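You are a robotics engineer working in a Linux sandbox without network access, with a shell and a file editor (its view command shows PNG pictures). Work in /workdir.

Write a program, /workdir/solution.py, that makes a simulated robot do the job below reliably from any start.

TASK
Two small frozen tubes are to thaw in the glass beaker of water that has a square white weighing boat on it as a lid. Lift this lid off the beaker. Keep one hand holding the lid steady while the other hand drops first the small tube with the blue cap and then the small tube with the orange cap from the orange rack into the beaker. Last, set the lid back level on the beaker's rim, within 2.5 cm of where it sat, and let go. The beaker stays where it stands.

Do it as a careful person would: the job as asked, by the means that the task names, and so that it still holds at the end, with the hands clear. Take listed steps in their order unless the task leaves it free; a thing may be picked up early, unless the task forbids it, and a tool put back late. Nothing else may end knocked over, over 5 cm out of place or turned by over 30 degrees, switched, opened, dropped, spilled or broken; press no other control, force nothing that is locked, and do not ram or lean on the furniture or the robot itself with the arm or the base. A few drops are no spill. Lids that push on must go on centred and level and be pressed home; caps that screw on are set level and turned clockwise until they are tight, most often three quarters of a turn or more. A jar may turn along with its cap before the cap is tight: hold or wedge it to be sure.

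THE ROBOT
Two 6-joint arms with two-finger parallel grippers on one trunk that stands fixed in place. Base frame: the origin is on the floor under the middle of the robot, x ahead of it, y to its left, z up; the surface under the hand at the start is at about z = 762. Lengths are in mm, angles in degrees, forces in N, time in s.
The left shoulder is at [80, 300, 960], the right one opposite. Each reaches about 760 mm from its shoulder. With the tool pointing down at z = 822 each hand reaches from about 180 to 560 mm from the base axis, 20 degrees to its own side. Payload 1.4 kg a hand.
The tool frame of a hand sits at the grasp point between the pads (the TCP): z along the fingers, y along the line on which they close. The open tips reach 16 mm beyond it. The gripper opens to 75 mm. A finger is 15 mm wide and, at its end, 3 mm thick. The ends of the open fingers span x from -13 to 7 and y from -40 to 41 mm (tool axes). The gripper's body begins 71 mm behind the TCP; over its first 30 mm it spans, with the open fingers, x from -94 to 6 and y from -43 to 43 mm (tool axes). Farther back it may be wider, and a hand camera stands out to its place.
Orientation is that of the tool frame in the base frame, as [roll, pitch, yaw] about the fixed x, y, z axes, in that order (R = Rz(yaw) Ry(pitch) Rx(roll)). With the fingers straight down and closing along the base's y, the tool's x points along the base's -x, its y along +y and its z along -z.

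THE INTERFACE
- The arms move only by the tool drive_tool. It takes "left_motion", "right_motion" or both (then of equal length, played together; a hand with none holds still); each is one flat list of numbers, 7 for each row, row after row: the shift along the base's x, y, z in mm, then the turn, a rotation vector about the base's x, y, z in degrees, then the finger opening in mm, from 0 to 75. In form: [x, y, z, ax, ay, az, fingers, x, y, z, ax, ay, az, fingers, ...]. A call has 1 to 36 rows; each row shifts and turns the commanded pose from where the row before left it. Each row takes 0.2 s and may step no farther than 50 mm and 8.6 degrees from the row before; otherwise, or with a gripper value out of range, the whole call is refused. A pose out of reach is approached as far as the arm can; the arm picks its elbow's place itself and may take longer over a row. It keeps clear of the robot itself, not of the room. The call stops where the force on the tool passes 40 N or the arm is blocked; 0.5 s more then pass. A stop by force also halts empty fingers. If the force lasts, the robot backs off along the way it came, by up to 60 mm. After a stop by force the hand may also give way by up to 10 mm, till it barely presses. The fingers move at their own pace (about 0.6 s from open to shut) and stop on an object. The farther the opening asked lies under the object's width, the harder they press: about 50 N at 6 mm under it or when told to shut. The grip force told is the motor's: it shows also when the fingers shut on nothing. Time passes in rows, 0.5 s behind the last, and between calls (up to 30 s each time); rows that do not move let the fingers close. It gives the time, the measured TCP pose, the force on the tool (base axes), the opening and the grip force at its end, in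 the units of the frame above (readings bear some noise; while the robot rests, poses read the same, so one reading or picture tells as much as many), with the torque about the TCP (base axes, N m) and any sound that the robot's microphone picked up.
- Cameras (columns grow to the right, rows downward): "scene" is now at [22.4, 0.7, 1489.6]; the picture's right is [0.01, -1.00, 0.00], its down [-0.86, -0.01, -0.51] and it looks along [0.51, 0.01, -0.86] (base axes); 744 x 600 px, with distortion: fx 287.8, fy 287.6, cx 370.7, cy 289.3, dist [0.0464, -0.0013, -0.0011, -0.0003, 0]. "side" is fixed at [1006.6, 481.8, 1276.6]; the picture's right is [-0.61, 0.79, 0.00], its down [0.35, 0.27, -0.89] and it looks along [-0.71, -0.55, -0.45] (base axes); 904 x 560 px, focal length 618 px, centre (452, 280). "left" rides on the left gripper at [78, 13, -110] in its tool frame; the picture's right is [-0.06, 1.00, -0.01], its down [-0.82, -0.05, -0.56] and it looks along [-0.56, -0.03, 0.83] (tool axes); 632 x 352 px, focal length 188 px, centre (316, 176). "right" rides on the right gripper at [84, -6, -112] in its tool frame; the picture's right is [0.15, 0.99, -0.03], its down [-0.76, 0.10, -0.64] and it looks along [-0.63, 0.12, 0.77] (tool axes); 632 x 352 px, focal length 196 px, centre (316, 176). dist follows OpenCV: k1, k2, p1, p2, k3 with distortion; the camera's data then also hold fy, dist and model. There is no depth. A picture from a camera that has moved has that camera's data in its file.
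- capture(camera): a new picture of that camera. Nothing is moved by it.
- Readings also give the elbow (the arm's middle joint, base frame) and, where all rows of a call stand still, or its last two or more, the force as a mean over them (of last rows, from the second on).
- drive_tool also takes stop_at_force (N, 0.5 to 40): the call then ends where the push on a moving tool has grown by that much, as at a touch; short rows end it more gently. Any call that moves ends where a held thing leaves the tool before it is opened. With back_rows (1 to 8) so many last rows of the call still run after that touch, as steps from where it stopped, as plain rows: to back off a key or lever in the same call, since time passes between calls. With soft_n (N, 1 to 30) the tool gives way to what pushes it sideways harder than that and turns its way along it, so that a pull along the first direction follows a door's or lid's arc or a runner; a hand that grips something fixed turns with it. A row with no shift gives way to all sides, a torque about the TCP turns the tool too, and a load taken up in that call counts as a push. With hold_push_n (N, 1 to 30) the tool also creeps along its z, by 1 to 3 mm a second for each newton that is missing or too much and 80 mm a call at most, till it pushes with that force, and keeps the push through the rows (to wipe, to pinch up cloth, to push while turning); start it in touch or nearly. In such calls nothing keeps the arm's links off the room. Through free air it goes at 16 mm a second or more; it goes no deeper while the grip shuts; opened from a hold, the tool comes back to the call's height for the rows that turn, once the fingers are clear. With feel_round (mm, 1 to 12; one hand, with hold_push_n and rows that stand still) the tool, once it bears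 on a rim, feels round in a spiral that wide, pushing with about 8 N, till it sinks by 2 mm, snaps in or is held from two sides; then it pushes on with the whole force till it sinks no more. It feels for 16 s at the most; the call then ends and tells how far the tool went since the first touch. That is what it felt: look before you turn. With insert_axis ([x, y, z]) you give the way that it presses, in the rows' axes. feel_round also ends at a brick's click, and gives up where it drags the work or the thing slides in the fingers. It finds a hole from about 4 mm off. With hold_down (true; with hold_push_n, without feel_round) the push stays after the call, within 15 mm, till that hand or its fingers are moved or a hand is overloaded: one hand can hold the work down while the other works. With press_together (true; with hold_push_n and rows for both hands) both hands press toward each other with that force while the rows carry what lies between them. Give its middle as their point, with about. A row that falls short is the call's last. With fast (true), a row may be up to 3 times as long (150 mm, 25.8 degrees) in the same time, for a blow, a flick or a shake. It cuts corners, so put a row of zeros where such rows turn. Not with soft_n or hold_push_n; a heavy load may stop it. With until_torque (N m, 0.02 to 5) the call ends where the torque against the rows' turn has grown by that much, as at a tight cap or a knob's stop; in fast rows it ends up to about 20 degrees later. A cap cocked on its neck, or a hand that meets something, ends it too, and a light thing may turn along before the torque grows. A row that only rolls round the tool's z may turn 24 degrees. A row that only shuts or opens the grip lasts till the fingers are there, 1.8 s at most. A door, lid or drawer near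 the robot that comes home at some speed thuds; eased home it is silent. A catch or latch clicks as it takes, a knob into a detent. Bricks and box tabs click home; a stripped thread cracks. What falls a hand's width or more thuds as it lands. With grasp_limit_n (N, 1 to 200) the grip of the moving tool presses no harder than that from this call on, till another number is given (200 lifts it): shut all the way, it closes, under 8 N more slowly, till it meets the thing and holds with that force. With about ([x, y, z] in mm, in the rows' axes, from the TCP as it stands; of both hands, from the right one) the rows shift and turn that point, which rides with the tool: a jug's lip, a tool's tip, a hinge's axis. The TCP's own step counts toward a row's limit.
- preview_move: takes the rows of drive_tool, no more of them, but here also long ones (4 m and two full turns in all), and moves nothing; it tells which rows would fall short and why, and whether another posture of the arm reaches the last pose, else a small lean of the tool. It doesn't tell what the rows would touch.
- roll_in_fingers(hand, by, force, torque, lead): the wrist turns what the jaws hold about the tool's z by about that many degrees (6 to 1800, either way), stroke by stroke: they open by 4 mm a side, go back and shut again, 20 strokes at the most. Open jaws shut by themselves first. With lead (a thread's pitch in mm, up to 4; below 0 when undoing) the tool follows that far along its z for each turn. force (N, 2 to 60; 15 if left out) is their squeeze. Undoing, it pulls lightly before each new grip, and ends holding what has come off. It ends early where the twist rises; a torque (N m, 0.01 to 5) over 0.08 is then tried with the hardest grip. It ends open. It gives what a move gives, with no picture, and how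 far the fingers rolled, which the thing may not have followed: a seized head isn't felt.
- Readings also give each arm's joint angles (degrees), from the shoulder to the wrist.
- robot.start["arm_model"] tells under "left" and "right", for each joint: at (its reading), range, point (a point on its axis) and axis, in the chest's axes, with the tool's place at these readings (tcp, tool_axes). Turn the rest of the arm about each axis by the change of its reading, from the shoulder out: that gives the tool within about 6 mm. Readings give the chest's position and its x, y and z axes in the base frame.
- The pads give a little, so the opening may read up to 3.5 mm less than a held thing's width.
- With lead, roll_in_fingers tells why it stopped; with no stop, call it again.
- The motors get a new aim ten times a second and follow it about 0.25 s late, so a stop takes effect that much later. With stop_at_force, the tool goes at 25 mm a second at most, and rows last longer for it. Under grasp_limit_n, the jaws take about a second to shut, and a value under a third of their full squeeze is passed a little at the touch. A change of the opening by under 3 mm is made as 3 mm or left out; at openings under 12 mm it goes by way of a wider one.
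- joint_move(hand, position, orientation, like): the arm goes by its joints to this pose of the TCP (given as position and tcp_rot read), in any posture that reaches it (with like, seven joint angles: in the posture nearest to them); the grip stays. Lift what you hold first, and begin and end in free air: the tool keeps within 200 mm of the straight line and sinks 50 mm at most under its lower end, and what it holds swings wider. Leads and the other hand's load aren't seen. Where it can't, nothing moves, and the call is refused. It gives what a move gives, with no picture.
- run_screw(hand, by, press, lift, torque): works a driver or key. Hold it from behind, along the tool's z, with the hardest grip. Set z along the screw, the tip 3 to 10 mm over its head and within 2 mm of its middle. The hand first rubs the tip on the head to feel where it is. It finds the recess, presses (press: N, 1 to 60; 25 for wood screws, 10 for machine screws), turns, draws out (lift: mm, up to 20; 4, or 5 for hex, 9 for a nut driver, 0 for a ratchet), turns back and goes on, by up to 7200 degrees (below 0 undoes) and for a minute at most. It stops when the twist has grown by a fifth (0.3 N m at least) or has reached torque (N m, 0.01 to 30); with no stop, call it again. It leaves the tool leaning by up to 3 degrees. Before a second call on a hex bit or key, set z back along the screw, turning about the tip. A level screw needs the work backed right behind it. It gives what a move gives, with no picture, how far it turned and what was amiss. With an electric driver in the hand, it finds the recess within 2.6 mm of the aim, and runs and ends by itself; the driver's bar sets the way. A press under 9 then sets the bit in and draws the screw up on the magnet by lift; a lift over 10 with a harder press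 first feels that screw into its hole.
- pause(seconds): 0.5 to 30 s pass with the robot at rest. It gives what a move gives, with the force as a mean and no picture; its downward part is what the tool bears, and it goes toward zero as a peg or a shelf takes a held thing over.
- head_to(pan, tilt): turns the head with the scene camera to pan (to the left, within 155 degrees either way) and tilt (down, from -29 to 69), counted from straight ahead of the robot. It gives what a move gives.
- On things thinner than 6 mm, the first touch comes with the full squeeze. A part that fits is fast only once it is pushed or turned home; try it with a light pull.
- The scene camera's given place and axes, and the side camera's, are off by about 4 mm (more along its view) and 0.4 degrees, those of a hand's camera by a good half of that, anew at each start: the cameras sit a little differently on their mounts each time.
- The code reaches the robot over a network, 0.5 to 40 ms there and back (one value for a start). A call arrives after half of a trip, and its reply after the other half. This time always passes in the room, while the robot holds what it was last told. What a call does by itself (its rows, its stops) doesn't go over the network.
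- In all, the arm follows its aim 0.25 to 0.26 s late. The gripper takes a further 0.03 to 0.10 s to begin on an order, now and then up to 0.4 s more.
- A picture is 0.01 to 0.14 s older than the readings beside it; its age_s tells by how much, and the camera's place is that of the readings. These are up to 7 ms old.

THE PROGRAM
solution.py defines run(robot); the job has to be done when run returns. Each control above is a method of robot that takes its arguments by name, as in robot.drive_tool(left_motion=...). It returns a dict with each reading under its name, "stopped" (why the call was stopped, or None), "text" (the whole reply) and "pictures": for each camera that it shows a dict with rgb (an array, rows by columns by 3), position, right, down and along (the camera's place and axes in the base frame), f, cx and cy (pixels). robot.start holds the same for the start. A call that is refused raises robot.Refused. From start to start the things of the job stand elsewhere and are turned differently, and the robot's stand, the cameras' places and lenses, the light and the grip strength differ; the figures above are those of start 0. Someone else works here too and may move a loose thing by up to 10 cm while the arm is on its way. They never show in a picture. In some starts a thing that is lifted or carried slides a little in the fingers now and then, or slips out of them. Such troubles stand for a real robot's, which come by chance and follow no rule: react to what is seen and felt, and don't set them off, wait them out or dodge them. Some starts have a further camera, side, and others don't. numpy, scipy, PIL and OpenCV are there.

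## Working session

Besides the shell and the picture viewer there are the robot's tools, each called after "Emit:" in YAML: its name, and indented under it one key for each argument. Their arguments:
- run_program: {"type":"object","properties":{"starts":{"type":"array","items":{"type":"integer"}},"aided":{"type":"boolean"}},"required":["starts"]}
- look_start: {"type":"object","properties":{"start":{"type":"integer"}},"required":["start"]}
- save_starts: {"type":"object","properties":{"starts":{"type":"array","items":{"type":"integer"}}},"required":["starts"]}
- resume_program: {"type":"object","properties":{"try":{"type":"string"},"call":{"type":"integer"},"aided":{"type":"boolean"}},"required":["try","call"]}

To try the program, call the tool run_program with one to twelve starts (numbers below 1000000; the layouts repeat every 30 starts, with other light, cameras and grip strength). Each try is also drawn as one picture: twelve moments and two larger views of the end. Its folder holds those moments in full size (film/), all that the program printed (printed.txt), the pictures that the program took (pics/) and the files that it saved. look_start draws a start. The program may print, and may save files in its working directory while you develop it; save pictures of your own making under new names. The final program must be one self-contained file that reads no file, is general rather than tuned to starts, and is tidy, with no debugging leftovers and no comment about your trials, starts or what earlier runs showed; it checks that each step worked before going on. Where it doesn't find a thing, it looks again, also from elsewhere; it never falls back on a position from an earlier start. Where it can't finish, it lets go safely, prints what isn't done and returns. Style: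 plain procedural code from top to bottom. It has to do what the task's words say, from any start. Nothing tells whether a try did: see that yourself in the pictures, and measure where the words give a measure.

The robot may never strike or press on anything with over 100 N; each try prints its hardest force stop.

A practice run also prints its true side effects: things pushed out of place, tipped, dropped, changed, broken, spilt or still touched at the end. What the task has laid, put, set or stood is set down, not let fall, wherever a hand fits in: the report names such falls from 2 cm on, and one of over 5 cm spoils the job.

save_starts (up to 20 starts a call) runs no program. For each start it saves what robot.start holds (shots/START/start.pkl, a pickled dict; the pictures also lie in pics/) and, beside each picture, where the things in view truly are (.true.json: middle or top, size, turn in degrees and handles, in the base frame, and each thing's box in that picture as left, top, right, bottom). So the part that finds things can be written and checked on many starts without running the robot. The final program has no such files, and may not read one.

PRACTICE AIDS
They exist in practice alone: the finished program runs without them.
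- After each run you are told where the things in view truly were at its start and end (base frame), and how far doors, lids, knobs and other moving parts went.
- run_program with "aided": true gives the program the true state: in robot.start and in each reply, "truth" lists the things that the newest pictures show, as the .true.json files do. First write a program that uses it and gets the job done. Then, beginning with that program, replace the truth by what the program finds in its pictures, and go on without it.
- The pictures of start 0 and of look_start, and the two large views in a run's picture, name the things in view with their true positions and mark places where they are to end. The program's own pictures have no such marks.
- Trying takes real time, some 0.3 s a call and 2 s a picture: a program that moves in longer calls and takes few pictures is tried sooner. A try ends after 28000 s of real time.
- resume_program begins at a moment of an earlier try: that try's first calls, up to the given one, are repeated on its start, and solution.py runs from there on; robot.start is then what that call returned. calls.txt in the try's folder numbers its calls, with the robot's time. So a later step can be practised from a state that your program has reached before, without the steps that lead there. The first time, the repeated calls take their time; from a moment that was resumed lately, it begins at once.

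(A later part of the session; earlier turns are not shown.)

```bash
cd /workdir && sed -n 850,1255p solution.py
```

```text
    pixels = project(view, plane_grid(flat(place - arm["offset"]) + BENCH_Z * UP, 84, 7))
    return np.mean((sample(view["rgb"], pixels).max(axis=-1) > 0.3) & in_sight(view, pixels))


def holding_poses(rig, arm, lid, tool):
    """(cost, tool pose) for holding the lid aside: out of the other hand's way, and best over bare bench."""
    hovering, other, options = lid_seat(rig) + LIFT * UP, rig["dropper"], []
    places = hovering - 30 * UP, hovering + 30 * UP, known_pose(rig, arm, RACK)[0] + 90 * UP
    stations = [reach_pose(other, place, 50) for place in places]
    stations.append(viewing_pose(other, known_pose(rig, arm, BEAKER)[0], *BEAKER["viewing"]))
    taken = np.vstack([placed(station, hand_points(other, 75)) for station in stations])
    carried = np.vstack([hand_points(arm, 0), placed(relative(tool, lid), lid_points())])
    for bearing, away in itertools.product(range(-140, -19, 12), (120, 140, 165, 200)):
        place = hovering + away * yaw(bearing) @ outward_from(arm, hovering)
        pose = composed(swung(arm, lid, place), relative(lid, tool))
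        if room_in_joints(arm, pose) > 0 and clearance(rig, arm, placed(pose, carried)) > 20:
            crowding = max(60 - cdist(placed(pose, carried), taken).min(), 0)
            options.append((100 * clutter(rig, arm, place) + 4 * crowding + 0.15 * away, pose))
    return options


def plan_lid_grasp(rig, arm, lid):
    """The pose that pinches the middle of one sloping wall, and the way down that wall."""
    lean, ahead, options = np.radians(LID_SLOPE + 1), outward_from(arm, lid[0]), []
    hovering = swung(arm, lid, lid_seat(rig) + LIFT * UP)
    bite = 17 if lid[0][2] > lid_seat(rig)[2] - 30 else 13   # less where the bench is in the fingers' way
    for quarter, side, pitch in itertools.product(range(4), (1, -1), range(0, 71, 7)):
        outward = lid[1] @ yaw(90 * quarter)[:, 0]
        along, down = side * np.cross(lid[1][:, 2], outward), -np.sin(lean) * outward - np.cos(lean) * lid[1][:, 2]
        if along @ ahead < -0.3:
            continue
        sin, cos = np.sin(np.radians(pitch)), np.cos(np.radians(pitch))
        x, z = sin * down - cos * along, cos * down + sin * along
        place = lid[0] + (LID_HALF - 1.5) * outward + (bite - 5 * sin - 16 * cos) * down - 6 * sin * along
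        pose = place, np.column_stack([x, np.cross(z, x), z])
        stations = pose, shifted(pose, -35 * down), composed(hovering, relative(lid, pose))
        room = min(room_in_joints(arm, station) for station in stations)
        free = min(body_clearance(rig, arm, station) for station in stations)
        if room > 0 and free > 8:
            cost = 2 * max(20 - room, 0) + 3 * max(25 - free, 0) + abs(pitch - 7) + 25 * outward[1] - 15 * along @ ahead
            options.append((cost, (pose, down)))
    options = [(cost + 0.4 * holding, grasp) for cost, grasp in ranked(options)[:6]
               for holding, _ in holding_poses(rig, arm, lid, grasp[0])]
    if not options:
        raise Setback("the lid lies where the hand cannot take it")
    return cheapest(options)


def plan_tube_grasp(rig, arm, cap):
    """The pose that takes a standing tube by its cap."""
    options = []
    for swerve, pitch in itertools.product((0, -15, 15, -30, 30, -45, 45), range(20, 71, 5)):
        rotation = tool_turn(heading_of(outward_from(arm, cap)) + swerve, pitch)
        pose = cap - rotation @ [-3, 0, 2], rotation
        room, free = room_in_joints(arm, shifted(pose, 45 * UP)), body_clearance(rig, arm, pose)
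        if room > 0 and free > 5:
            options.append((abs(swerve) + abs(pitch - 35) + max(10 - room, 0) + 3 * max(18 - free, 0), pose))
    if not options:
        raise Setback("the tube stands where the hand cannot take it")
    return cheapest(options)


def plan_pick_up(rig, arm, tube):
    """The pose that takes a lying tube by its middle, and the side from which the hand comes to it.

    Where the tube lies close to the rack, a finger that comes from the side eases the rack away from it.
    """
    middle, rack, options = placed(tube, TUBE_MIDDLE), known_pose(rig, arm, RACK), []
    away = unit(flat(middle - placed(rack, np.clip((middle - rack[0]) @ rack[1], -RACK_HALF, RACK_HALF))))
    tips = np.array([point for point in hand_points(arm, 24) if point[2] > -20])
    others = flat(np.reshape([points.mean(axis=0) for points in other_tubes(rig)], (-1, 3)))
    for swerve, pitch, skew in itertools.product(range(-75, 76, 15), range(2, 53, 5), range(-30, 31, 15)):
        leaning = tool_turn(heading_of(outward_from(arm, middle)) + swerve, pitch)
        y, z = unit(np.cross(yaw(skew) @ tube[1][:, 2], leaning[:, 2])), leaning[:, 2]
        y = y if y @ leaning[:, 1] > 0 else -y
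        rotation = np.column_stack([np.cross(y, z), y, z])
        pose = middle - flat(11 * z) - (CAP_RADIUS + (tips @ rotation[2]).min()) * UP, rotation
        cost = abs(skew) + 200 * abs(y[2]) + 0.5 * abs(pitch - 15) + 0.1 * abs(swerve)
        options += [(cost + out, (pose, out * away)) for out in ((0,) if over_rack(rig, middle) else (0, 8, 16, 24))]
    for _, (pose, side) in ranked(options):
        start = shifted(pose, side)
        if (np.all(cdist(flat(placed(start, tips)), others) > CAP_RADIUS + 1) and body_clearance(rig, arm, start) > 3
                and (over_rack(rig, middle) or clearance(rig, arm, placed(start, tips) + 15 * UP) > 5)
                and room_in_joints(arm, shifted(start, 40 * UP)) > 3):
            return pose, side
    raise Setback("the tube lies where the hand cannot take it")


def plan_set_down(rig, arm, outline):
    """The pose that sets the held thing on bare bench near by."""
    tool, options = hand_pose(rig, arm), []
    points = np.vstack([hand_points(arm, 28), placed(arm["load"], outline)])
    bench = known_pose(rig, arm, BEAKER)[0][2] - BEAKER_HEIGHT
    for place in plane_grid(flat(known_pose(rig, arm, BEAKER)[0]), 240, 60).reshape(-1, 3):
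        rotation = yaw(heading_of(outward_from(arm, place)) - heading_of(outward_from(arm, tool[0]))) @ tool[1]
        pose = place + (bench + 1 - (points @ rotation[2]).min()) * UP, rotation
        free = clearance(rig, arm, placed(pose, points) + 30 * UP)
        if free > 25 and room_in_joints(arm, shifted(pose, 130 * UP)) > 0:
            options.append((2000 * clutter(rig, arm, placed(pose, arm["load"][0])) + distance(pose[0], tool[0]), pose))
    if not options:
        raise Setback("there is no free place on the bench")
    return cheapest(options)


def plan_drop(rig, arm, beaker, sideways):
    """The poses over and in the beaker's mouth. The tube leans, so that it won't stay standing."""
    outward, options = outward_from(arm, beaker), []
    points = np.vstack([hand_points(arm, 24), placed(arm["load"], tube_points())])
    for pitch in np.arange(20, 86, 2.5):
        rotation = tool_turn(heading_of(outward), pitch)
        place = beaker + sideways * np.cross(UP, outward) - rotation @ placed(arm["load"], TUBE_MIDDLE)
        over = flat(place) + (beaker[2] + 70) * UP, rotation
        poses = [(place + rise * UP, rotation) for rise in range(0, 40, 3)]
        drop = next((pose for pose in poses if clearance(rig, arm, placed(pose, points)) > 10), None)
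        if drop and room_in_joints(arm, over) > 0:
            upright = max(17 - tilt_of(rotation @ arm["load"][1]), 0)
            options.append((3 * upright + 0.5 * abs(pitch - 50) + distance(drop[0], place), (over, drop)))
    if not options:
        raise Setback("the beaker stands where the hand cannot reach it")
    return cheapest(options)


# ---------------------------------------------------------------- going to the things

def travel(rig, arm, goal):
    """Goes up clear of the things on the bench, then to the goal."""
    now = hand_pose(rig, arm)
    rise = max(min(goal[0][2], BENCH_Z + arm["offset"][2] + 170) - now[0][2], 0)
    back = 0.4 * max(rise - 30, 0) * outward_from(arm, now[0])
    move(rig, arm, [shifted(now, min(rise, 30) * UP), shifted(now, rise * UP - back), goal], 18 if arm["load"] else 25)
    if distance(hand_pose(rig, arm)[0], goal[0]) > 10:
        reset_aim(rig, arm)


def park(rig, arm):
    """Draws the hand up and back, out of the head camera's and the other hand's way."""
    heading = np.copysign(12, arm["points"][0][1])
    goal = flat(arm["points"][0]) + yaw(heading) @ [240, 0, BENCH_Z + 250], tool_turn(heading, 15)
    if distance(hand_pose(rig, arm)[0], goal[0]) > 20:
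        travel(rig, arm, goal)


def clear_the_view(rig):
    park(rig, rig["dropper"])
    if holds(rig, rig["holder"]):
        hold_lid_aside(rig)
    else:
        park(rig, rig["holder"])


def find(rig, arm, thing):
    """Takes the hand to where it sees the thing well, and measures it from there."""
    if thing["name"] in rig["missing"]:
        clear_the_view(rig)
        survey(rig, thing)
    for _ in range(3):
        expected, (depth, height) = known_pose(rig, arm, thing)[0], thing["viewing"]
        height = max(height, known_pose(rig, arm, BEAKER)[0][2] + 48 - expected[2]) + 15 * (rig["setbacks"] % 3)
        travel(rig, arm, viewing_pose(arm, expected, depth, height))
        if not arm["load"] and arm["opening"] < 75:
            set_fingers(rig, arm, 75.0)
        view = hand_view(rig, arm)
        if arm["load"]:
            view = without(view, [placed(composed(view["tool"], arm["load"]), cylinder(10, -48, 6))])
        pose, view = measure(rig, arm, thing, view)
        if distance(pose[0], expected) < 40:
            return pose, view
    rig["missing"].add(thing["name"])
    raise Setback(f"the {thing['name']} does not stay in its place")


def close_in(rig, arm, thing, grasp, way):
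    """Steers the open hand along way to the grasp, keeping the thing in sight. Gives the thing's pose."""
    pose = known_pose(rig, arm, thing)
    grasp, way = relative(pose, grasp), way @ pose[1]
    for back, within, step, leeway in ((45, 6, 20, 4), (22, 4, 7, 2.5), (0, 2, 7, 2.5)):
        settle(rig, arm, composed(pose, shifted(grasp, -back * way)), within, step)
        seen = track(rig, arm, thing, leeway)
        if seen is None:
            move(rig, arm, [composed(pose, shifted(grasp, -45 * way))], 8)
            raise Setback(f"the {thing['name']} is no longer where it was")
        pose = seen
    if distance(hand_pose(rig, arm)[0], composed(pose, grasp)[0]) > 2.5:
        settle(rig, arm, composed(pose, grasp))
    return pose


# ---------------------------------------------------------------- the steps of the job

def look_around(rig):
    clear_the_view(rig)
    survey(rig, RACK)
    survey(rig, LID)
    rig["seen"]["beaker"] = shifted(rig["seen"]["lid"], -LID_DEPTH * UP)
    rig["overview"] = without(head_view(rig), [placed(rig["seen"]["lid"], 1.1 * lid_points())])


def take_lid(rig):
    """Picks the lid up from wherever it lies, and lifts it to the carrying height."""
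    arm, seated = rig["holder"], "lid" not in rig["touched"]
    park(rig, rig["dropper"])
    rough, _ = find(rig, arm, LID)
    if seated:
        arm["seen"]["beaker"] = shifted(rough, -LID_DEPTH * UP)
    elif rough[0][2] < known_pose(rig, arm, BEAKER)[0][2] - BEAKER_HEIGHT + 0.55 * LID_DEPTH:
        raise Setback("the lid lies upside down")
    arm["opening"] = 32.0
    lid = close_in(rig, arm, LID, *plan_lid_grasp(rig, arm, rough))
    if seated:
        arm["seen"]["beaker"] = shifted(lid, -LID_DEPTH * UP)
        arm["offset"] = arm["offset"] + lid[0] - rough[0]
    grip(rig, arm, lid, "lid", LID_GAP)
    rig["missing"].add("lid")
    raised = shifted(hand_pose(rig, arm), 20 * UP)
    move(rig, arm, [raised, carrying_pose(rig, arm, flat(lid[0]) + (lid_seat(rig)[2] + LIFT) * UP)], 8)
    look_at_held_lid(rig, arm)


def hold_lid_aside(rig):
    arm = rig["holder"]
    if not holds(rig, arm):
        take_lid(rig)
    tool = hand_pose(rig, arm)
    lid = composed(tool, arm["load"])
    if distance(flat(lid[0]), flat(lid_seat(rig))) < 105:
        aside = cheapest(holding_poses(rig, arm, lid, tool))
        if aside is None:
            raise Setback("there is no room to hold the lid aside")
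        move(rig, arm, [carrying_pose(rig, arm, flat(lid[0]) + (lid_seat(rig)[2] + LIFT) * UP), aside], 15)


def take_tube(rig, colour):
    """Takes the tube from the rack, or from where it has fallen. Tells whether it was found."""
    arm = rig["dropper"]
    rack, view = find(rig, arm, RACK)
    caps = read_rack(view, rack)
    slot = cheapest([(-brilliance(rgb, colour), place) for place, rgb in caps if brilliance(rgb, colour) > 0.2])
    if colour not in rig["touched"]:
        rig["others"] = [place for place, _ in caps if place is not slot]
    if slot is None or colour in rig["touched"]:
        clear_the_view(rig)
        fallen = spot_fallen_tube(rig, colour, arm["last_held"] if colour in rig["touched"] else rack[0])
        if fallen and pick_up_tube(rig, colour, fallen):
            return True
        if slot is None:
            return False
        rack, _ = find(rig, arm, RACK)
    arm["opening"] = 36.0
    grasp = plan_tube_grasp(rig, arm, placed(rack, slot))
    rack = close_in(rig, arm, RACK, grasp, unit(0.4 * unit(flat(grasp[1][:, 2])) - UP))
    grip(rig, arm, (placed(rack, slot), np.eye(3)), colour, TUBE_GAP)
    move(rig, arm, [shifted(hand_pose(rig, arm), 40 * UP)], 8)
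    return True


def pick_up_tube(rig, colour, spotted):
    """Picks up the tube that the head has spotted. Tells whether the hand saw it there too."""
    arm = rig["dropper"]
    travel(rig, arm, viewing_pose(arm, placed(spotted, TUBE_MIDDLE), 0, 125))
    rough = lying_tube(without(hand_view(rig, arm), other_tubes(rig)), colour, spotted[0], 50)
    if rough is None:
        return False
    grasp, side = plan_pick_up(rig, arm, rough)
    arm["opening"] = 24.0
    settle(rig, arm, shifted(grasp, side + 40 * UP), 4, 15)
    tube = lying_tube(without(hand_view(rig, arm), other_tubes(rig)), colour, rough[0], 25)
    if tube is None:
        return False
    grasp = shifted(grasp, placed(tube, TUBE_MIDDLE) - placed(rough, TUBE_MIDDLE))
    move(rig, arm, [shifted(grasp, side + 17 * UP)], 8)
    settle(rig, arm, shifted(grasp, 16 * UP), 2.5)
    touch_down(rig, arm, grasp)
    grip(rig, arm, tube, colour, TUBE_GAP)
    move(rig, arm, [shifted(grasp, 40 * UP)], 8)
    if over_rack(rig, grasp[0]) and track(rig, arm, RACK, 6) is None:
        touch_down(rig, arm, grasp)
        set_fingers(rig, arm, 16.0)
        raise Setback("the rack came up with the tube")
    return True


def drop_tube(rig, colour):
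    arm = rig["dropper"]
    beaker = find(rig, arm, BEAKER)[0][0]
    over, drop = plan_drop(rig, arm, beaker, 5 if colour == "blue" else -5)
    settle(rig, arm, over, 7, 18)
    settle(rig, arm, shifted(drop, 15 * UP), 6)
    shift = look_into_beaker(rig, arm, beaker)
    settle(rig, arm, shifted(drop, shift), 3.5)
    if not holds(rig, rig["holder"]):
        raise Setback("the lid is no longer in the hand")
    set_fingers(rig, arm, 24.0)
    move(rig, arm, [shifted(over, shift)], 15)


def lies_in_beaker(rig, colour):
    arm = rig["dropper"]
    arm["opening"] = 75.0
    beaker = known_pose(rig, arm, BEAKER)[0]
    for height in (75, 130):
        travel(rig, arm, viewing_pose(arm, beaker, BEAKER_HEIGHT, height))
        if shows_cap_in_water(hand_view(rig, arm), beaker, colour):
            return True
    clear_the_view(rig)
    survey(rig, BEAKER)
    return shows_cap_in_water(head_view(rig), rig["seen"]["beaker"][0], colour)


def transfer_tube(rig, colour):
    arm = rig["dropper"]
    hold_lid_aside(rig)
    if holds(rig, arm) or take_tube(rig, colour):
        drop_tube(rig, colour)
    elif colour in rig["touched"] and over_beaker(rig, arm["last_held"]):
        # The beaker's label can hide a cap from every camera.
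        print(f"The {colour} cap is not in sight; its tube left the hand over the beaker and lies nowhere else.")
        return
    if not lies_in_beaker(rig, colour):
        raise Setback(f"the tube with the {colour} cap does not show in the beaker")


def put_lid_back(rig):
    arm, moved = rig["holder"], "beaker" in rig["missing"]
    park(rig, rig["dropper"])
    if not holds(rig, arm):
        take_lid(rig)
    if moved:
        rig["missing"].discard("beaker")
        clear_the_view(rig)
        survey(rig, BEAKER)
    seat = lid_seat(rig)
    settle(rig, arm, carrying_pose(rig, arm, seat + LIFT * UP), 5, 15)
    view = look_at_held_lid(rig, arm)
    if not moved and not edge_on(view, composed(view["tool"], arm["load"])):
        check_beaker(rig, arm, view)
    settle(rig, arm, carrying_pose(rig, arm, seat + 10 * UP), 3)
    look_at_held_lid(rig, arm)
    move(rig, arm, [carrying_pose(rig, arm, seat - UP)], 5)
    look_at_held_lid(rig, arm)
    tool = hand_pose(rig, arm)
    lid = composed(tool, arm["load"])
    if distance(lid[0], seat) > 11 or tilt_of(lid[1]) > 8:
        raise Setback("the lid does not come down level on the rim")
    set_fingers(rig, arm, 32.0)
    arm["seen"]["lid"] = lid
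    rig["missing"].discard("lid")
    free = shifted(tool, 42 * UP + 17 * unit(flat(tool[0] - lid[0])))
    move(rig, arm, [free, shifted(free, 30 * UP - 25 * outward_from(arm, seat))], 10)
    lid, _ = measure(rig, arm, LID, hand_view(rig, arm))
    if distance(lid[0], seat) > 14 or tilt_of(lid[1]) > 6:
        raise Setback("the lid does not lie level on the rim")
    arm["opening"] = 75.0
    park(rig, arm)


def let_go(rig, arm, outline):
    """Sets down on the bench what the hand still holds, and draws the hand back."""
    if holds(rig, arm):
        pose = plan_set_down(rig, arm, outline)
        travel(rig, arm, shifted(pose, 130 * UP))
        move(rig, arm, [shifted(pose, 15 * UP)], 15)
        touch_down(rig, arm, pose)
        set_fingers(rig, arm, 28.0)
    park(rig, arm)


def give_up(rig, tubes):
    undone = [f"the tube with the {colour} cap is not in the beaker" for colour in tubes]
    undone.append("the lid is not back on the beaker" if "lid" in rig["touched"] else "the lid was not lifted")
    for _ in range(2):
        try:
            let_go(rig, rig["dropper"], tube_points())
            if holds(rig, rig["holder"]):
                put_lid_back(rig)
                undone.pop()
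        except (Setback, rig["robot"].Refused) as setback:
            print("Setback:", setback)
    try:
        let_go(rig, rig["holder"], lid_points())
    except (Setback, rig["robot"].Refused) as setback:
        print("Setback:", setback)
    print("Not done:", "; ".join(undone) or "nothing")


def run(robot):
    rig = {"robot": robot, "reading": robot.start, "head": None, "overview": None, "setbacks": 0,
           "holder": make_arm(robot.start, LID_HAND), "dropper": make_arm(robot.start, TUBE_HAND),
           "seen": {},           # the things' poses by the head's camera
           "missing": set(),     # things that the head has to find anew before a hand goes for them
           "touched": set(),     # things that a hand has gripped, so that they may lie anywhere
           "others": []}         # where the rack's other tubes stand
    tubes = ["blue", "orange"]
    while rig["setbacks"] < ATTEMPTS:
        try:
            if rig["overview"] is None:
                look_around(rig)
            while tubes:
                transfer_tube(rig, tubes[0])
                tubes.pop(0)
            put_lid_back(rig)
            print("Done: both tubes are in the beaker, and the lid is back on it.")
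            return
        except (Setback, robot.Refused) as setback:
            print("Setback:", setback)
            rig["setbacks"] += 1
    give_up(rig, tubes)
```

Emit:
run_program:
  starts: [20,21,22,23,24,25,26,27,28,29]
  aided: false

```text
start 20: the program ran to its end; ended at 130 s after 70 calls; force stops 0; side effects: none; picture: runs/021_start20/film.png
truly, at the start (base frame, mm): weighing boat middle [621.0, -156.0, 869.0], turned 110.0 degrees; frozen buffer tube middle [575.0, 163.0, 792.0], turned 98.0 degrees; salt beaker middle [621.0, -156.0, 814.0], turned 110.0 degrees; master mix tube middle [601.0, 122.0, 792.0], turned 96.0 degrees; library tube cap middle [414.0, 300.0, 817.0], turned -18.0 degrees; dna tube cap middle [376.0, 329.0, 817.0], turned -62.0 degrees; cell suspension tube cap middle [452.0, 270.0, 817.0], turned -24.0 degrees; fresh tube cap middle [443.0, 338.0, 817.0], turned -54.0 degrees; bead tube cap middle [405.0, 367.0, 817.0], turned -48.0 degrees; library tube middle [414.0, 300.0, 792.0], turned -18.0 degrees; dna tube middle [376.0, 329.0, 792.0], turned -62.0 degrees; digest tube cap middle [481.0, 309.0, 817.0], turned -60.0 degrees; sample rack middle [438.0, 311.0, 782.0], turned -37.0 degrees; cell suspension tube middle [452.0, 270.0, 792.0], turned -24.0 degrees; fresh tube middle [443.0, 338.0, 792.0], turned -54.0 degrees; bead tube middle [405.0, 367.0, 792.0], turned -48.0 degrees
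truly, at the end (base frame, mm): weighing boat middle [621.0, -156.0, 869.0], turned 110.0 degrees; frozen buffer tube middle [627.0, -150.0, 778.0], turned 69.0 degrees; salt beaker middle [621.0, -156.0, 814.0], turned 110.0 degrees; master mix tube middle [617.0, -159.0, 784.0], turned 23.0 degrees; dna tube cap middle [376.0, 329.0, 817.0], turned -62.0 degrees; bead tube cap middle [405.0, 367.0, 817.0], turned -48.0 degrees; library tube cap middle [414.0, 300.0, 817.0], turned -18.0 degrees; dna tube middle [376.0, 329.0, 792.0], turned -62.0 degrees; used tip pot middle [329.0, 476.0, 819.0], turned -40.0 degrees; fresh tube cap middle [443.0, 338.0, 817.0], turned -54.0 degrees; bead tube middle [405.0, 367.0, 792.0], turned -48.0 degrees; library tube middle [414.0, 300.0, 792.0], turned -18.0 degrees; cell suspension tube cap middle [452.0, 270.0, 817.0], turned -24.0 degrees; fresh tube middle [443.0, 338.0, 792.0], turned -54.0 degrees; digest tube cap middle [481.0, 309.0, 817.0], turned -60.0 degrees; sample rack middle [438.0, 311.0, 782.0], turned -37.0 degrees
truly, parts that move: small tip box lid turns from 0 (shut) to 115 (open) degrees: -0 at the start, -0 to -0 on the way, -0 at the end
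Done: both tubes are in the beaker, and the lid is back on it.

start 21: the program ran to its end; ended at 134 s after 70 calls; force stops 0; side effects: none; picture: runs/021_start21/film.png
truly, at the start (base frame, mm): weighing boat middle [634.0, -172.0, 862.0], turned 101.0 degrees; frozen buffer tube middle [574.0, 221.0, 786.0], turned -166.0 degrees; salt beaker middle [634.0, -172.0, 807.0], turned 101.0 degrees; master mix tube middle [612.0, 191.0, 786.0], turned 86.0 degrees; cell suspension tube cap middle [465.0, 343.0, 810.0], turned -31.0 degrees; library tube cap middle [431.0, 377.0, 810.0], turned -25.0 degrees; cell suspension tube middle [465.0, 343.0, 786.0], turned -31.0 degrees; library tube middle [431.0, 377.0, 786.0], turned -25.0 degrees; dna tube cap middle [396.0, 410.0, 810.0], turned -69.0 degrees; digest tube cap middle [499.0, 378.0, 810.0], turned -67.0 degrees; fresh tube cap middle [464.0, 411.0, 810.0], turned -61.0 degrees; dna tube middle [396.0, 410.0, 786.0], turned -69.0 degrees; sample rack middle [456.0, 385.0, 775.0], turned -44.0 degrees; water blank tube cap middle [536.0, 250.0, 810.0], turned -62.0 degrees; digest tube middle [499.0, 378.0, 786.0], turned -67.0 degrees; fresh tube middle [464.0, 411.0, 786.0], turned -61.0 degrees
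truly, at the end (base frame, mm): weighing boat middle [633.0, -172.0, 862.0], turned 102.0 degrees; frozen buffer tube middle [633.0, -182.0, 771.0], turned -122.0 degrees; salt beaker middle [634.0, -172.0, 807.0], turned 101.0 degrees; master mix tube middle [638.0, -171.0, 771.0], turned -123.0 degrees; dna tube cap middle [396.0, 410.0, 810.0], turned -69.0 degrees; used tip pot middle [277.0, 478.0, 812.0], turned -47.0 degrees; library tube cap middle [431.0, 377.0, 810.0], turned -25.0 degrees; dna tube middle [396.0, 410.0, 786.0], turned -69.0 degrees; bead tube cap middle [430.0, 444.0, 810.0], turned -55.0 degrees; cell suspension tube cap middle [465.0, 343.0, 810.0], turned -31.0 degrees; library tube middle [431.0, 377.0, 786.0], turned -25.0 degrees; fresh tube cap middle [464.0, 411.0, 810.0], turned -61.0 degrees; cell suspension tube middle [465.0, 343.0, 786.0], turned -31.0 degrees; digest tube cap middle [499.0, 378.0, 810.0], turned -67.0 degrees; sample rack middle [456.0, 385.0, 775.0], turned -44.0 degrees; fresh tube middle [464.0, 411.0, 786.0], turned -61.0 degrees
truly, parts that move: small tip box lid turns from 0 (shut) to 115 (open) degrees: -0 at the start, -0 to -0 on the way, -0 at the end; mini spinner power switch turns from 0 (shut) to 22 (open) degrees: 22 at the start, 22 to 22 on the way, 22 at the end
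Done: both tubes are in the beaker, and the lid is back on it.

start 22: the program ran to its end; ended at 125 s after 70 calls; force stops 0; side effects: none; picture: runs/021_start22/film.png
truly, at the start (base frame, mm): weighing boat middle [490.0, -141.0, 862.0], turned -37.0 degrees; frozen buffer tube middle [569.0, 96.0, 786.0], turned -122.0 degrees; salt beaker middle [490.0, -141.0, 807.0], turned -37.0 degrees; master mix tube middle [573.0, 49.0, 786.0], turned 77.0 degrees; library tube cap middle [558.0, 309.0, 810.0], turned -64.0 degrees; dna tube cap middle [552.0, 357.0, 810.0], turned -108.0 degrees; cell suspension tube cap middle [563.0, 261.0, 810.0], turned -70.0 degrees; library tube middle [558.0, 309.0, 786.0], turned -64.0 degrees; dna tube middle [552.0, 357.0, 786.0], turned -108.0 degrees; cell suspension tube middle [563.0, 261.0, 786.0], turned -70.0 degrees; sample rack middle [583.0, 300.0, 775.0], turned -83.0 degrees; fresh tube cap middle [605.0, 315.0, 810.0], turned -100.0 degrees; bead tube cap middle [600.0, 362.0, 810.0], turned -94.0 degrees; digest tube cap middle [611.0, 267.0, 810.0], turned -106.0 degrees; fresh tube middle [605.0, 315.0, 786.0], turned -100.0 degrees; bead tube middle [600.0, 362.0, 786.0], turned -94.0 degrees
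truly, at the end (base frame, mm): weighing boat middle [489.0, -140.0, 862.0], turned -36.0 degrees; frozen buffer tube middle [486.0, -146.0, 772.0], turned -143.0 degrees; salt beaker middle [490.0, -141.0, 807.0], turned -37.0 degrees; master mix tube middle [496.0, -135.0, 777.0], turned -136.0 degrees; dna tube cap middle [552.0, 357.0, 810.0], turned -108.0 degrees; library tube cap middle [558.0, 309.0, 810.0], turned -64.0 degrees; dna tube middle [552.0, 357.0, 786.0], turned -108.0 degrees; cell suspension tube cap middle [563.0, 261.0, 810.0], turned -70.0 degrees; library tube middle [558.0, 309.0, 786.0], turned -64.0 degrees; master mix tube cap middle [473.0, -136.0, 785.0], turned -136.0 degrees; cell suspension tube middle [563.0, 261.0, 786.0], turned -70.0 degrees; bead tube cap middle [600.0, 362.0, 810.0], turned -94.0 degrees; fresh tube cap middle [605.0, 315.0, 810.0], turned -100.0 degrees; frozen buffer tube cap middle [471.0, -127.0, 772.0], turned -143.0 degrees; sample rack middle [583.0, 300.0, 775.0], turned -83.0 degrees; bead tube middle [600.0, 362.0, 786.0], turned -94.0 degrees
truly, parts that move: small tip box lid turns from 0 (shut) to 115 (open) degrees: -0 at the start, -0 to -0 on the way, -0 at the end
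Done: both tubes are in the beaker, and the lid is back on it.

start 23: the program ran to its end; ended at 322 s after 108 calls; force stops 0; side effects: none; picture: runs/021_start23/film.png
truly, at the start (base frame, mm): weighing boat middle [546.0, -229.0, 865.0], turned 126.0 degrees; frozen buffer tube middle [487.0, 168.0, 789.0], turned -45.0 degrees; salt beaker middle [546.0, -229.0, 810.0], turned 126.0 degrees; master mix tube middle [524.0, 137.0, 789.0], turned -114.0 degrees; cell suspension tube cap middle [390.0, 320.0, 813.0], turned -36.0 degrees; digest tube cap middle [426.0, 352.0, 813.0], turned -72.0 degrees; library tube cap middle [358.0, 356.0, 813.0], turned -30.0 degrees; cell suspension tube middle [390.0, 320.0, 789.0], turned -36.0 degrees; fresh tube cap middle [394.0, 388.0, 813.0], turned -66.0 degrees; digest tube middle [426.0, 352.0, 789.0], turned -72.0 degrees; library tube middle [358.0, 356.0, 789.0], turned -30.0 degrees; sample rack middle [384.0, 363.0, 778.0], turned -49.0 degrees; primer tube cap middle [482.0, 236.0, 813.0], turned -51.0 degrees; fresh tube middle [394.0, 388.0, 789.0], turned -66.0 degrees; dna tube cap middle [326.0, 392.0, 813.0], turned -74.0 degrees; water blank tube cap middle [451.0, 199.0, 813.0], turned -65.0 degrees
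truly, at the end (base frame, mm): weighing boat middle [550.0, -229.0, 865.0], turned 127.0 degrees; frozen buffer tube middle [636.0, -248.0, 771.0], turned 62.0 degrees; salt beaker middle [546.0, -229.0, 810.0], turned 126.0 degrees; master mix tube middle [524.0, 138.0, 789.0], turned -114.0 degrees; dna tube cap middle [326.0, 392.0, 813.0], turned -74.0 degrees; library tube cap middle [358.0, 356.0, 813.0], turned -30.0 degrees; bead tube cap middle [362.0, 424.0, 813.0], turned -60.0 degrees; cell suspension tube cap middle [390.0, 320.0, 813.0], turned -36.0 degrees; fresh tube cap middle [394.0, 388.0, 813.0], turned -66.0 degrees; dna tube middle [326.0, 392.0, 789.0], turned -74.0 degrees; library tube middle [358.0, 356.0, 789.0], turned -30.0 degrees; digest tube cap middle [426.0, 352.0, 813.0], turned -72.0 degrees; bead tube middle [362.0, 424.0, 789.0], turned -60.0 degrees; cell suspension tube middle [390.0, 320.0, 789.0], turned -36.0 degrees; fresh tube middle [394.0, 388.0, 789.0], turned -66.0 degrees; sample rack middle [384.0, 363.0, 778.0], turned -49.0 degrees
truly, parts that move: small tip box lid turns from 0 (shut) to 115 (open) degrees: -0 at the start, -0 to -0 on the way, -0 at the end
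Setback: the tube with the blue cap does not show in the beaker
Setback: the tube lies where the hand cannot take it
Setback: the tube lies where the hand cannot take it
Setback: the tube lies where the hand cannot take it
Setback: the tube lies where the hand cannot take it
Setback: the tube lies where the hand cannot take it
Setback: the tube lies where the hand cannot take it
Setback: the tube lies where the hand cannot take it
Setback: the tube lies where the hand cannot take it
Setback: the tube lies where the hand cannot take it
Not done: the tube with the blue cap is not in the beaker; the tube with the orange cap is not in the beaker

start 24: the program ran to its end; ended at 144 s after 77 calls; force stops 0; side effects: none; picture: runs/021_start24/film.png
truly, at the start (base frame, mm): weighing boat middle [660.0, -130.0, 855.0], turned -40.0 degrees; frozen buffer tube middle [441.0, 271.0, 779.0], turned -85.0 degrees; salt beaker middle [660.0, -130.0, 800.0], turned -40.0 degrees; master mix tube middle [474.0, 236.0, 779.0], turned 85.0 degrees; water blank tube cap middle [407.0, 305.0, 803.0], turned -71.0 degrees; frozen buffer tube cap middle [441.0, 271.0, 803.0], turned -85.0 degrees; primer tube cap middle [442.0, 339.0, 803.0], turned -57.0 degrees; water blank tube middle [407.0, 305.0, 779.0], turned -71.0 degrees; light balance tube cap middle [475.0, 304.0, 803.0], turned -63.0 degrees; primer tube middle [442.0, 339.0, 779.0], turned -57.0 degrees; master mix tube cap middle [474.0, 236.0, 803.0], turned 85.0 degrees; light balance tube middle [475.0, 304.0, 779.0], turned -63.0 degrees; reagent rack middle [466.0, 279.0, 768.0], turned -46.0 degrees; cell suspension tube cap middle [331.0, 387.0, 803.0], turned -31.0 degrees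; blue ladder tube cap middle [509.0, 270.0, 803.0], turned -69.0 degrees; digest tube cap middle [365.0, 421.0, 803.0], turned -67.0 degrees
truly, at the end (base frame, mm): weighing boat middle [661.0, -128.0, 855.0], turned -41.0 degrees; frozen buffer tube middle [665.0, -140.0, 765.0], turned -98.0 degrees; salt beaker middle [660.0, -131.0, 800.0], turned -40.0 degrees; master mix tube middle [666.0, -123.0, 765.0], turned 74.0 degrees; cell suspension tube cap middle [331.0, 387.0, 803.0], turned -31.0 degrees; library tube cap middle [297.0, 420.0, 803.0], turned -25.0 degrees; digest tube cap middle [365.0, 421.0, 803.0], turned -67.0 degrees; dna tube cap middle [262.0, 453.0, 803.0], turned -69.0 degrees; fresh tube cap middle [330.0, 455.0, 803.0], turned -61.0 degrees; water blank tube cap middle [407.0, 305.0, 803.0], turned -71.0 degrees; cell suspension tube middle [331.0, 387.0, 779.0], turned -31.0 degrees; library tube middle [297.0, 420.0, 779.0], turned -25.0 degrees; bead tube cap middle [295.0, 488.0, 803.0], turned -55.0 degrees; primer tube cap middle [441.0, 339.0, 803.0], turned -57.0 degrees; digest tube middle [365.0, 421.0, 779.0], turned -67.0 degrees; sample rack middle [322.0, 429.0, 768.0], turned -44.0 degrees
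truly, parts that move: small tip box lid turns from 0 (shut) to 115 (open) degrees: -0 at the start, -0 to -0 on the way, -0 at the end; top tube drawer slides from 0 (shut) to 440 (open) mm: 0 at the start, 0 to 0 on the way, 0 at the end; medium tip box lid turns from 0 (shut) to 115 (open) degrees: 105.1 at the start, 105.1 to 105.1 on the way, 105.1 at the end
Done: both tubes are in the beaker, and the lid is back on it.

start 25: the program ran to its end; ended at 124 s after 70 calls; force stops 0; side effects: none; picture: runs/021_start25/film.png
truly, at the start (base frame, mm): weighing boat middle [478.0, -198.0, 862.0], turned 26.0 degrees; frozen buffer tube middle [545.0, 95.0, 786.0], turned 148.0 degrees; salt beaker middle [478.0, -198.0, 807.0], turned 26.0 degrees; master mix tube middle [544.0, 47.0, 786.0], turned -67.0 degrees; library tube cap middle [533.0, 300.0, 811.0], turned -65.0 degrees; dna tube cap middle [528.0, 347.0, 811.0], turned -109.0 degrees; cell suspension tube cap middle [537.0, 252.0, 811.0], turned -71.0 degrees; library tube middle [533.0, 300.0, 786.0], turned -65.0 degrees; dna tube middle [528.0, 347.0, 786.0], turned -109.0 degrees; cell suspension tube middle [537.0, 252.0, 786.0], turned -71.0 degrees; sample rack middle [558.0, 290.0, 775.0], turned -84.0 degrees; fresh tube cap middle [581.0, 304.0, 811.0], turned -101.0 degrees; bead tube cap middle [576.0, 352.0, 811.0], turned -95.0 degrees; digest tube cap middle [585.0, 256.0, 811.0], turned -107.0 degrees; fresh tube middle [581.0, 304.0, 786.0], turned -101.0 degrees; bead tube middle [576.0, 352.0, 786.0], turned -95.0 degrees
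truly, at the end (base frame, mm): weighing boat middle [478.0, -198.0, 862.0], turned 26.0 degrees; frozen buffer tube middle [480.0, -210.0, 772.0], turned 76.0 degrees; salt beaker middle [478.0, -199.0, 807.0], turned 26.0 degrees; master mix tube middle [481.0, -196.0, 772.0], turned -110.0 degrees; dna tube cap middle [528.0, 347.0, 811.0], turned -109.0 degrees; library tube cap middle [533.0, 300.0, 811.0], turned -65.0 degrees; frozen buffer tube cap middle [456.0, -204.0, 772.0], turned 76.0 degrees; dna tube middle [528.0, 347.0, 786.0], turned -109.0 degrees; master mix tube cap middle [458.0, -187.0, 772.0], turned -110.0 degrees; cell suspension tube cap middle [537.0, 252.0, 811.0], turned -71.0 degrees; library tube middle [533.0, 300.0, 786.0], turned -65.0 degrees; bead tube cap middle [576.0, 352.0, 811.0], turned -95.0 degrees; cell suspension tube middle [537.0, 252.0, 786.0], turned -71.0 degrees; fresh tube cap middle [581.0, 304.0, 811.0], turned -101.0 degrees; sample rack middle [558.0, 290.0, 775.0], turned -84.0 degrees; bead tube middle [576.0, 352.0, 786.0], turned -95.0 degrees
truly, parts that move: small tip box lid turns from 0 (shut) to 115 (open) degrees: -0 at the start, -0 to -0 on the way, -0 at the end; medium tip box lid turns from 0 (shut) to 115 (open) degrees: 105.1 at the start, 105.1 to 105.1 on the way, 105.1 at the end
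Done: both tubes are in the beaker, and the lid is back on it.

start 26: the program ran to its end; ended at 126 s after 70 calls; force stops 0; side effects: none; picture: runs/021_start26/film.png
truly, at the start (base frame, mm): weighing boat middle [489.0, -155.0, 863.0], turned -89.0 degrees; frozen buffer tube middle [619.0, 132.0, 786.0], turned -167.0 degrees; salt beaker middle [489.0, -155.0, 808.0], turned -89.0 degrees; master mix tube middle [608.0, 85.0, 786.0], turned -20.0 degrees; library tube cap middle [577.0, 347.0, 811.0], turned -62.0 degrees; cell suspension tube cap middle [585.0, 300.0, 811.0], turned -68.0 degrees; library tube middle [577.0, 347.0, 786.0], turned -62.0 degrees; cell suspension tube middle [585.0, 300.0, 786.0], turned -68.0 degrees; sample rack middle [603.0, 339.0, 776.0], turned -81.0 degrees; fresh tube cap middle [625.0, 355.0, 811.0], turned -98.0 degrees; digest tube cap middle [632.0, 307.0, 811.0], turned -104.0 degrees; fresh tube middle [625.0, 355.0, 786.0], turned -98.0 degrees; digest tube middle [632.0, 307.0, 786.0], turned -104.0 degrees; water blank tube cap middle [630.0, 179.0, 811.0], turned -128.0 degrees; water blank tube middle [630.0, 179.0, 786.0], turned -128.0 degrees; frozen buffer tube cap middle [619.0, 132.0, 811.0], turned -167.0 degrees
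truly, at the end (base frame, mm): weighing boat middle [488.0, -155.0, 863.0], turned -89.0 degrees; frozen buffer tube middle [488.0, -166.0, 772.0], turned 56.0 degrees; salt beaker middle [489.0, -155.0, 808.0], turned -89.0 degrees; master mix tube middle [495.0, -161.0, 780.0], turned -9.0 degrees; dna tube cap middle [570.0, 394.0, 811.0], turned -106.0 degrees; library tube cap middle [577.0, 347.0, 811.0], turned -62.0 degrees; frozen buffer tube cap middle [468.0, -152.0, 773.0], turned 56.0 degrees; cell suspension tube cap middle [585.0, 300.0, 811.0], turned -68.0 degrees; library tube middle [577.0, 347.0, 786.0], turned -62.0 degrees; cell suspension tube middle [585.0, 300.0, 786.0], turned -68.0 degrees; master mix tube cap middle [498.0, -137.0, 774.0], turned -9.0 degrees; bead tube cap middle [617.0, 402.0, 811.0], turned -92.0 degrees; fresh tube cap middle [625.0, 355.0, 811.0], turned -98.0 degrees; sample rack middle [603.0, 339.0, 776.0], turned -81.0 degrees; digest tube cap middle [632.0, 307.0, 811.0], turned -104.0 degrees; bead tube middle [617.0, 402.0, 786.0], turned -92.0 degrees
truly, parts that move: small tip box lid turns from 0 (shut) to 115 (open) degrees: -0 at the start, -0 to -0 on the way, -0 at the end
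Done: both tubes are in the beaker, and the lid is back on it.

start 27: the program ran to its end; ended at 131 s after 72 calls; force stops 0; side effects: none; picture: runs/021_start27/film.png
truly, at the start (base frame, mm): weighing boat middle [601.0, -53.0, 852.0], turned 134.0 degrees; frozen buffer tube middle [555.0, 143.0, 776.0], turned 65.0 degrees; salt beaker middle [601.0, -53.0, 797.0], turned 134.0 degrees; master mix tube middle [593.0, 113.0, 776.0], turned 178.0 degrees; library tube cap middle [412.0, 306.0, 800.0], turned -24.0 degrees; dna tube cap middle [377.0, 339.0, 800.0], turned -68.0 degrees; cell suspension tube cap middle [447.0, 273.0, 800.0], turned -30.0 degrees; library tube middle [412.0, 306.0, 776.0], turned -24.0 degrees; dna tube middle [377.0, 339.0, 776.0], turned -68.0 degrees; cell suspension tube middle [447.0, 273.0, 776.0], turned -30.0 degrees; water blank tube cap middle [517.0, 172.0, 800.0], turned -63.0 degrees; fresh tube cap middle [445.0, 341.0, 800.0], turned -60.0 degrees; bead tube cap middle [410.0, 374.0, 800.0], turned -54.0 degrees; digest tube cap middle [480.0, 308.0, 800.0], turned -66.0 degrees; sample rack middle [437.0, 315.0, 765.0], turned -43.0 degrees; water blank tube middle [517.0, 172.0, 776.0], turned -63.0 degrees
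truly, at the end (base frame, mm): weighing boat middle [602.0, -50.0, 852.0], turned 135.0 degrees; frozen buffer tube middle [606.0, -49.0, 762.0], turned 69.0 degrees; salt beaker middle [601.0, -53.0, 797.0], turned 134.0 degrees; master mix tube middle [610.0, -46.0, 770.0], turned -30.0 degrees; dna tube cap middle [377.0, 339.0, 800.0], turned -68.0 degrees; bead tube cap middle [410.0, 374.0, 800.0], turned -54.0 degrees; library tube cap middle [412.0, 306.0, 800.0], turned -24.0 degrees; dna tube middle [377.0, 339.0, 776.0], turned -68.0 degrees; used tip pot middle [286.0, 487.0, 802.0], turned -46.0 degrees; fresh tube cap middle [445.0, 341.0, 800.0], turned -60.0 degrees; bead tube middle [410.0, 374.0, 776.0], turned -54.0 degrees; library tube middle [412.0, 306.0, 776.0], turned -24.0 degrees; cell suspension tube cap middle [447.0, 273.0, 800.0], turned -30.0 degrees; fresh tube middle [445.0, 341.0, 776.0], turned -60.0 degrees; digest tube cap middle [480.0, 308.0, 800.0], turned -66.0 degrees; sample rack middle [437.0, 315.0, 765.0], turned -43.0 degrees
truly, parts that move: small tip box lid turns from 0 (shut) to 115 (open) degrees: -0 at the start, -0 to -0 on the way, -0 at the end
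Done: both tubes are in the beaker, and the lid is back on it.

start 28: the program ran to its end; ended at 129 s after 71 calls; force stops 0; side effects: none; picture: runs/021_start28/film.png
truly, at the start (base frame, mm): weighing boat middle [581.0, -148.0, 868.0], turned 156.0 degrees; frozen buffer tube middle [548.0, 208.0, 792.0], turned -103.0 degrees; salt beaker middle [581.0, -148.0, 813.0], turned 156.0 degrees; master mix tube middle [570.0, 165.0, 792.0], turned 106.0 degrees; cell suspension tube cap middle [435.0, 327.0, 816.0], turned -29.0 degrees; library tube cap middle [400.0, 359.0, 816.0], turned -23.0 degrees; cell suspension tube middle [435.0, 327.0, 792.0], turned -29.0 degrees; library tube middle [400.0, 359.0, 792.0], turned -23.0 degrees; digest tube cap middle [467.0, 362.0, 816.0], turned -65.0 degrees; dna tube cap middle [364.0, 391.0, 816.0], turned -67.0 degrees; fresh tube cap middle [432.0, 394.0, 816.0], turned -59.0 degrees; sample rack middle [425.0, 369.0, 781.0], turned -42.0 degrees; digest tube middle [467.0, 362.0, 792.0], turned -65.0 degrees; dna tube middle [364.0, 391.0, 792.0], turned -67.0 degrees; fresh tube middle [432.0, 394.0, 792.0], turned -59.0 degrees; bead tube cap middle [396.0, 427.0, 816.0], turned -53.0 degrees
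truly, at the end (base frame, mm): weighing boat middle [583.0, -147.0, 868.0], turned 156.0 degrees; frozen buffer tube middle [590.0, -148.0, 778.0], turned -125.0 degrees; salt beaker middle [580.0, -148.0, 813.0], turned 156.0 degrees; master mix tube middle [572.0, -151.0, 784.0], turned 8.0 degrees; dna tube cap middle [364.0, 391.0, 816.0], turned -67.0 degrees; library tube cap middle [400.0, 359.0, 816.0], turned -23.0 degrees; bead tube cap middle [396.0, 427.0, 816.0], turned -53.0 degrees; dna tube middle [364.0, 391.0, 792.0], turned -67.0 degrees; cell suspension tube cap middle [435.0, 327.0, 816.0], turned -29.0 degrees; fresh tube cap middle [432.0, 394.0, 816.0], turned -59.0 degrees; used tip pot middle [275.0, 488.0, 818.0], turned -45.0 degrees; library tube middle [400.0, 359.0, 792.0], turned -23.0 degrees; bead tube middle [396.0, 427.0, 792.0], turned -53.0 degrees; digest tube cap middle [467.0, 362.0, 816.0], turned -65.0 degrees; cell suspension tube middle [435.0, 327.0, 792.0], turned -29.0 degrees; sample rack middle [425.0, 369.0, 781.0], turned -42.0 degrees
truly, parts that move: small tip box lid turns from 0 (shut) to 115 (open) degrees: -0 at the start, -0 to -0 on the way, -0 at the end
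Done: both tubes are in the beaker, and the lid is back on it.

start 29: the program ran to its end; ended at 127 s after 70 calls; force stops 0; side effects: none; picture: runs/021_start29/film.png
truly, at the start (base frame, mm): weighing boat middle [583.0, -29.0, 866.0], turned -95.0 degrees; frozen buffer tube middle [542.0, 167.0, 790.0], turned 29.0 degrees; salt beaker middle [583.0, -29.0, 811.0], turned -95.0 degrees; master mix tube middle [575.0, 132.0, 790.0], turned 96.0 degrees; library tube cap middle [395.0, 314.0, 814.0], turned 8.0 degrees; cell suspension tube cap middle [442.0, 305.0, 814.0], turned 2.0 degrees; dna tube cap middle [347.0, 323.0, 814.0], turned -36.0 degrees; fresh tube cap middle [404.0, 361.0, 814.0], turned -28.0 degrees; library tube middle [395.0, 314.0, 790.0], turned 8.0 degrees; digest tube cap middle [451.0, 352.0, 814.0], turned -34.0 degrees; bead tube cap middle [357.0, 370.0, 814.0], turned -22.0 degrees; cell suspension tube middle [442.0, 305.0, 790.0], turned 2.0 degrees; dna tube middle [347.0, 323.0, 790.0], turned -36.0 degrees; sample rack middle [411.0, 335.0, 779.0], turned -11.0 degrees; fresh tube middle [404.0, 361.0, 790.0], turned -28.0 degrees; digest tube middle [451.0, 352.0, 790.0], turned -34.0 degrees
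truly, at the end (base frame, mm): weighing boat middle [582.0, -28.0, 866.0], turned -96.0 degrees; frozen buffer tube middle [584.0, -36.0, 776.0], turned 70.0 degrees; salt beaker middle [583.0, -29.0, 811.0], turned -95.0 degrees; master mix tube middle [593.0, -22.0, 776.0], turned -128.0 degrees; dna tube cap middle [347.0, 323.0, 814.0], turned -36.0 degrees; bead tube cap middle [357.0, 370.0, 814.0], turned -22.0 degrees; library tube cap middle [395.0, 314.0, 814.0], turned 8.0 degrees; fresh tube cap middle [404.0, 361.0, 814.0], turned -28.0 degrees; used tip pot middle [262.0, 456.0, 816.0], turned -46.0 degrees; dna tube middle [347.0, 323.0, 790.0], turned -36.0 degrees; bead tube middle [357.0, 370.0, 790.0], turned -22.0 degrees; library tube middle [395.0, 314.0, 790.0], turned 8.0 degrees; fresh tube middle [404.0, 361.0, 790.0], turned -28.0 degrees; cell suspension tube cap middle [442.0, 305.0, 814.0], turned 2.0 degrees; digest tube cap middle [451.0, 352.0, 814.0], turned -34.0 degrees; sample rack middle [411.0, 335.0, 779.0], turned -11.0 degrees
truly, parts that move: small tip box lid turns from 0 (shut) to 115 (open) degrees: -0 at the start, -0 to -0 on the way, -0 at the end; mini spinner power switch turns from 0 (shut) to 22 (open) degrees: 22 at the start, 22 to 22 on the way, 22 at the end
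Done: both tubes are in the beaker, and the lid is back on it.
```

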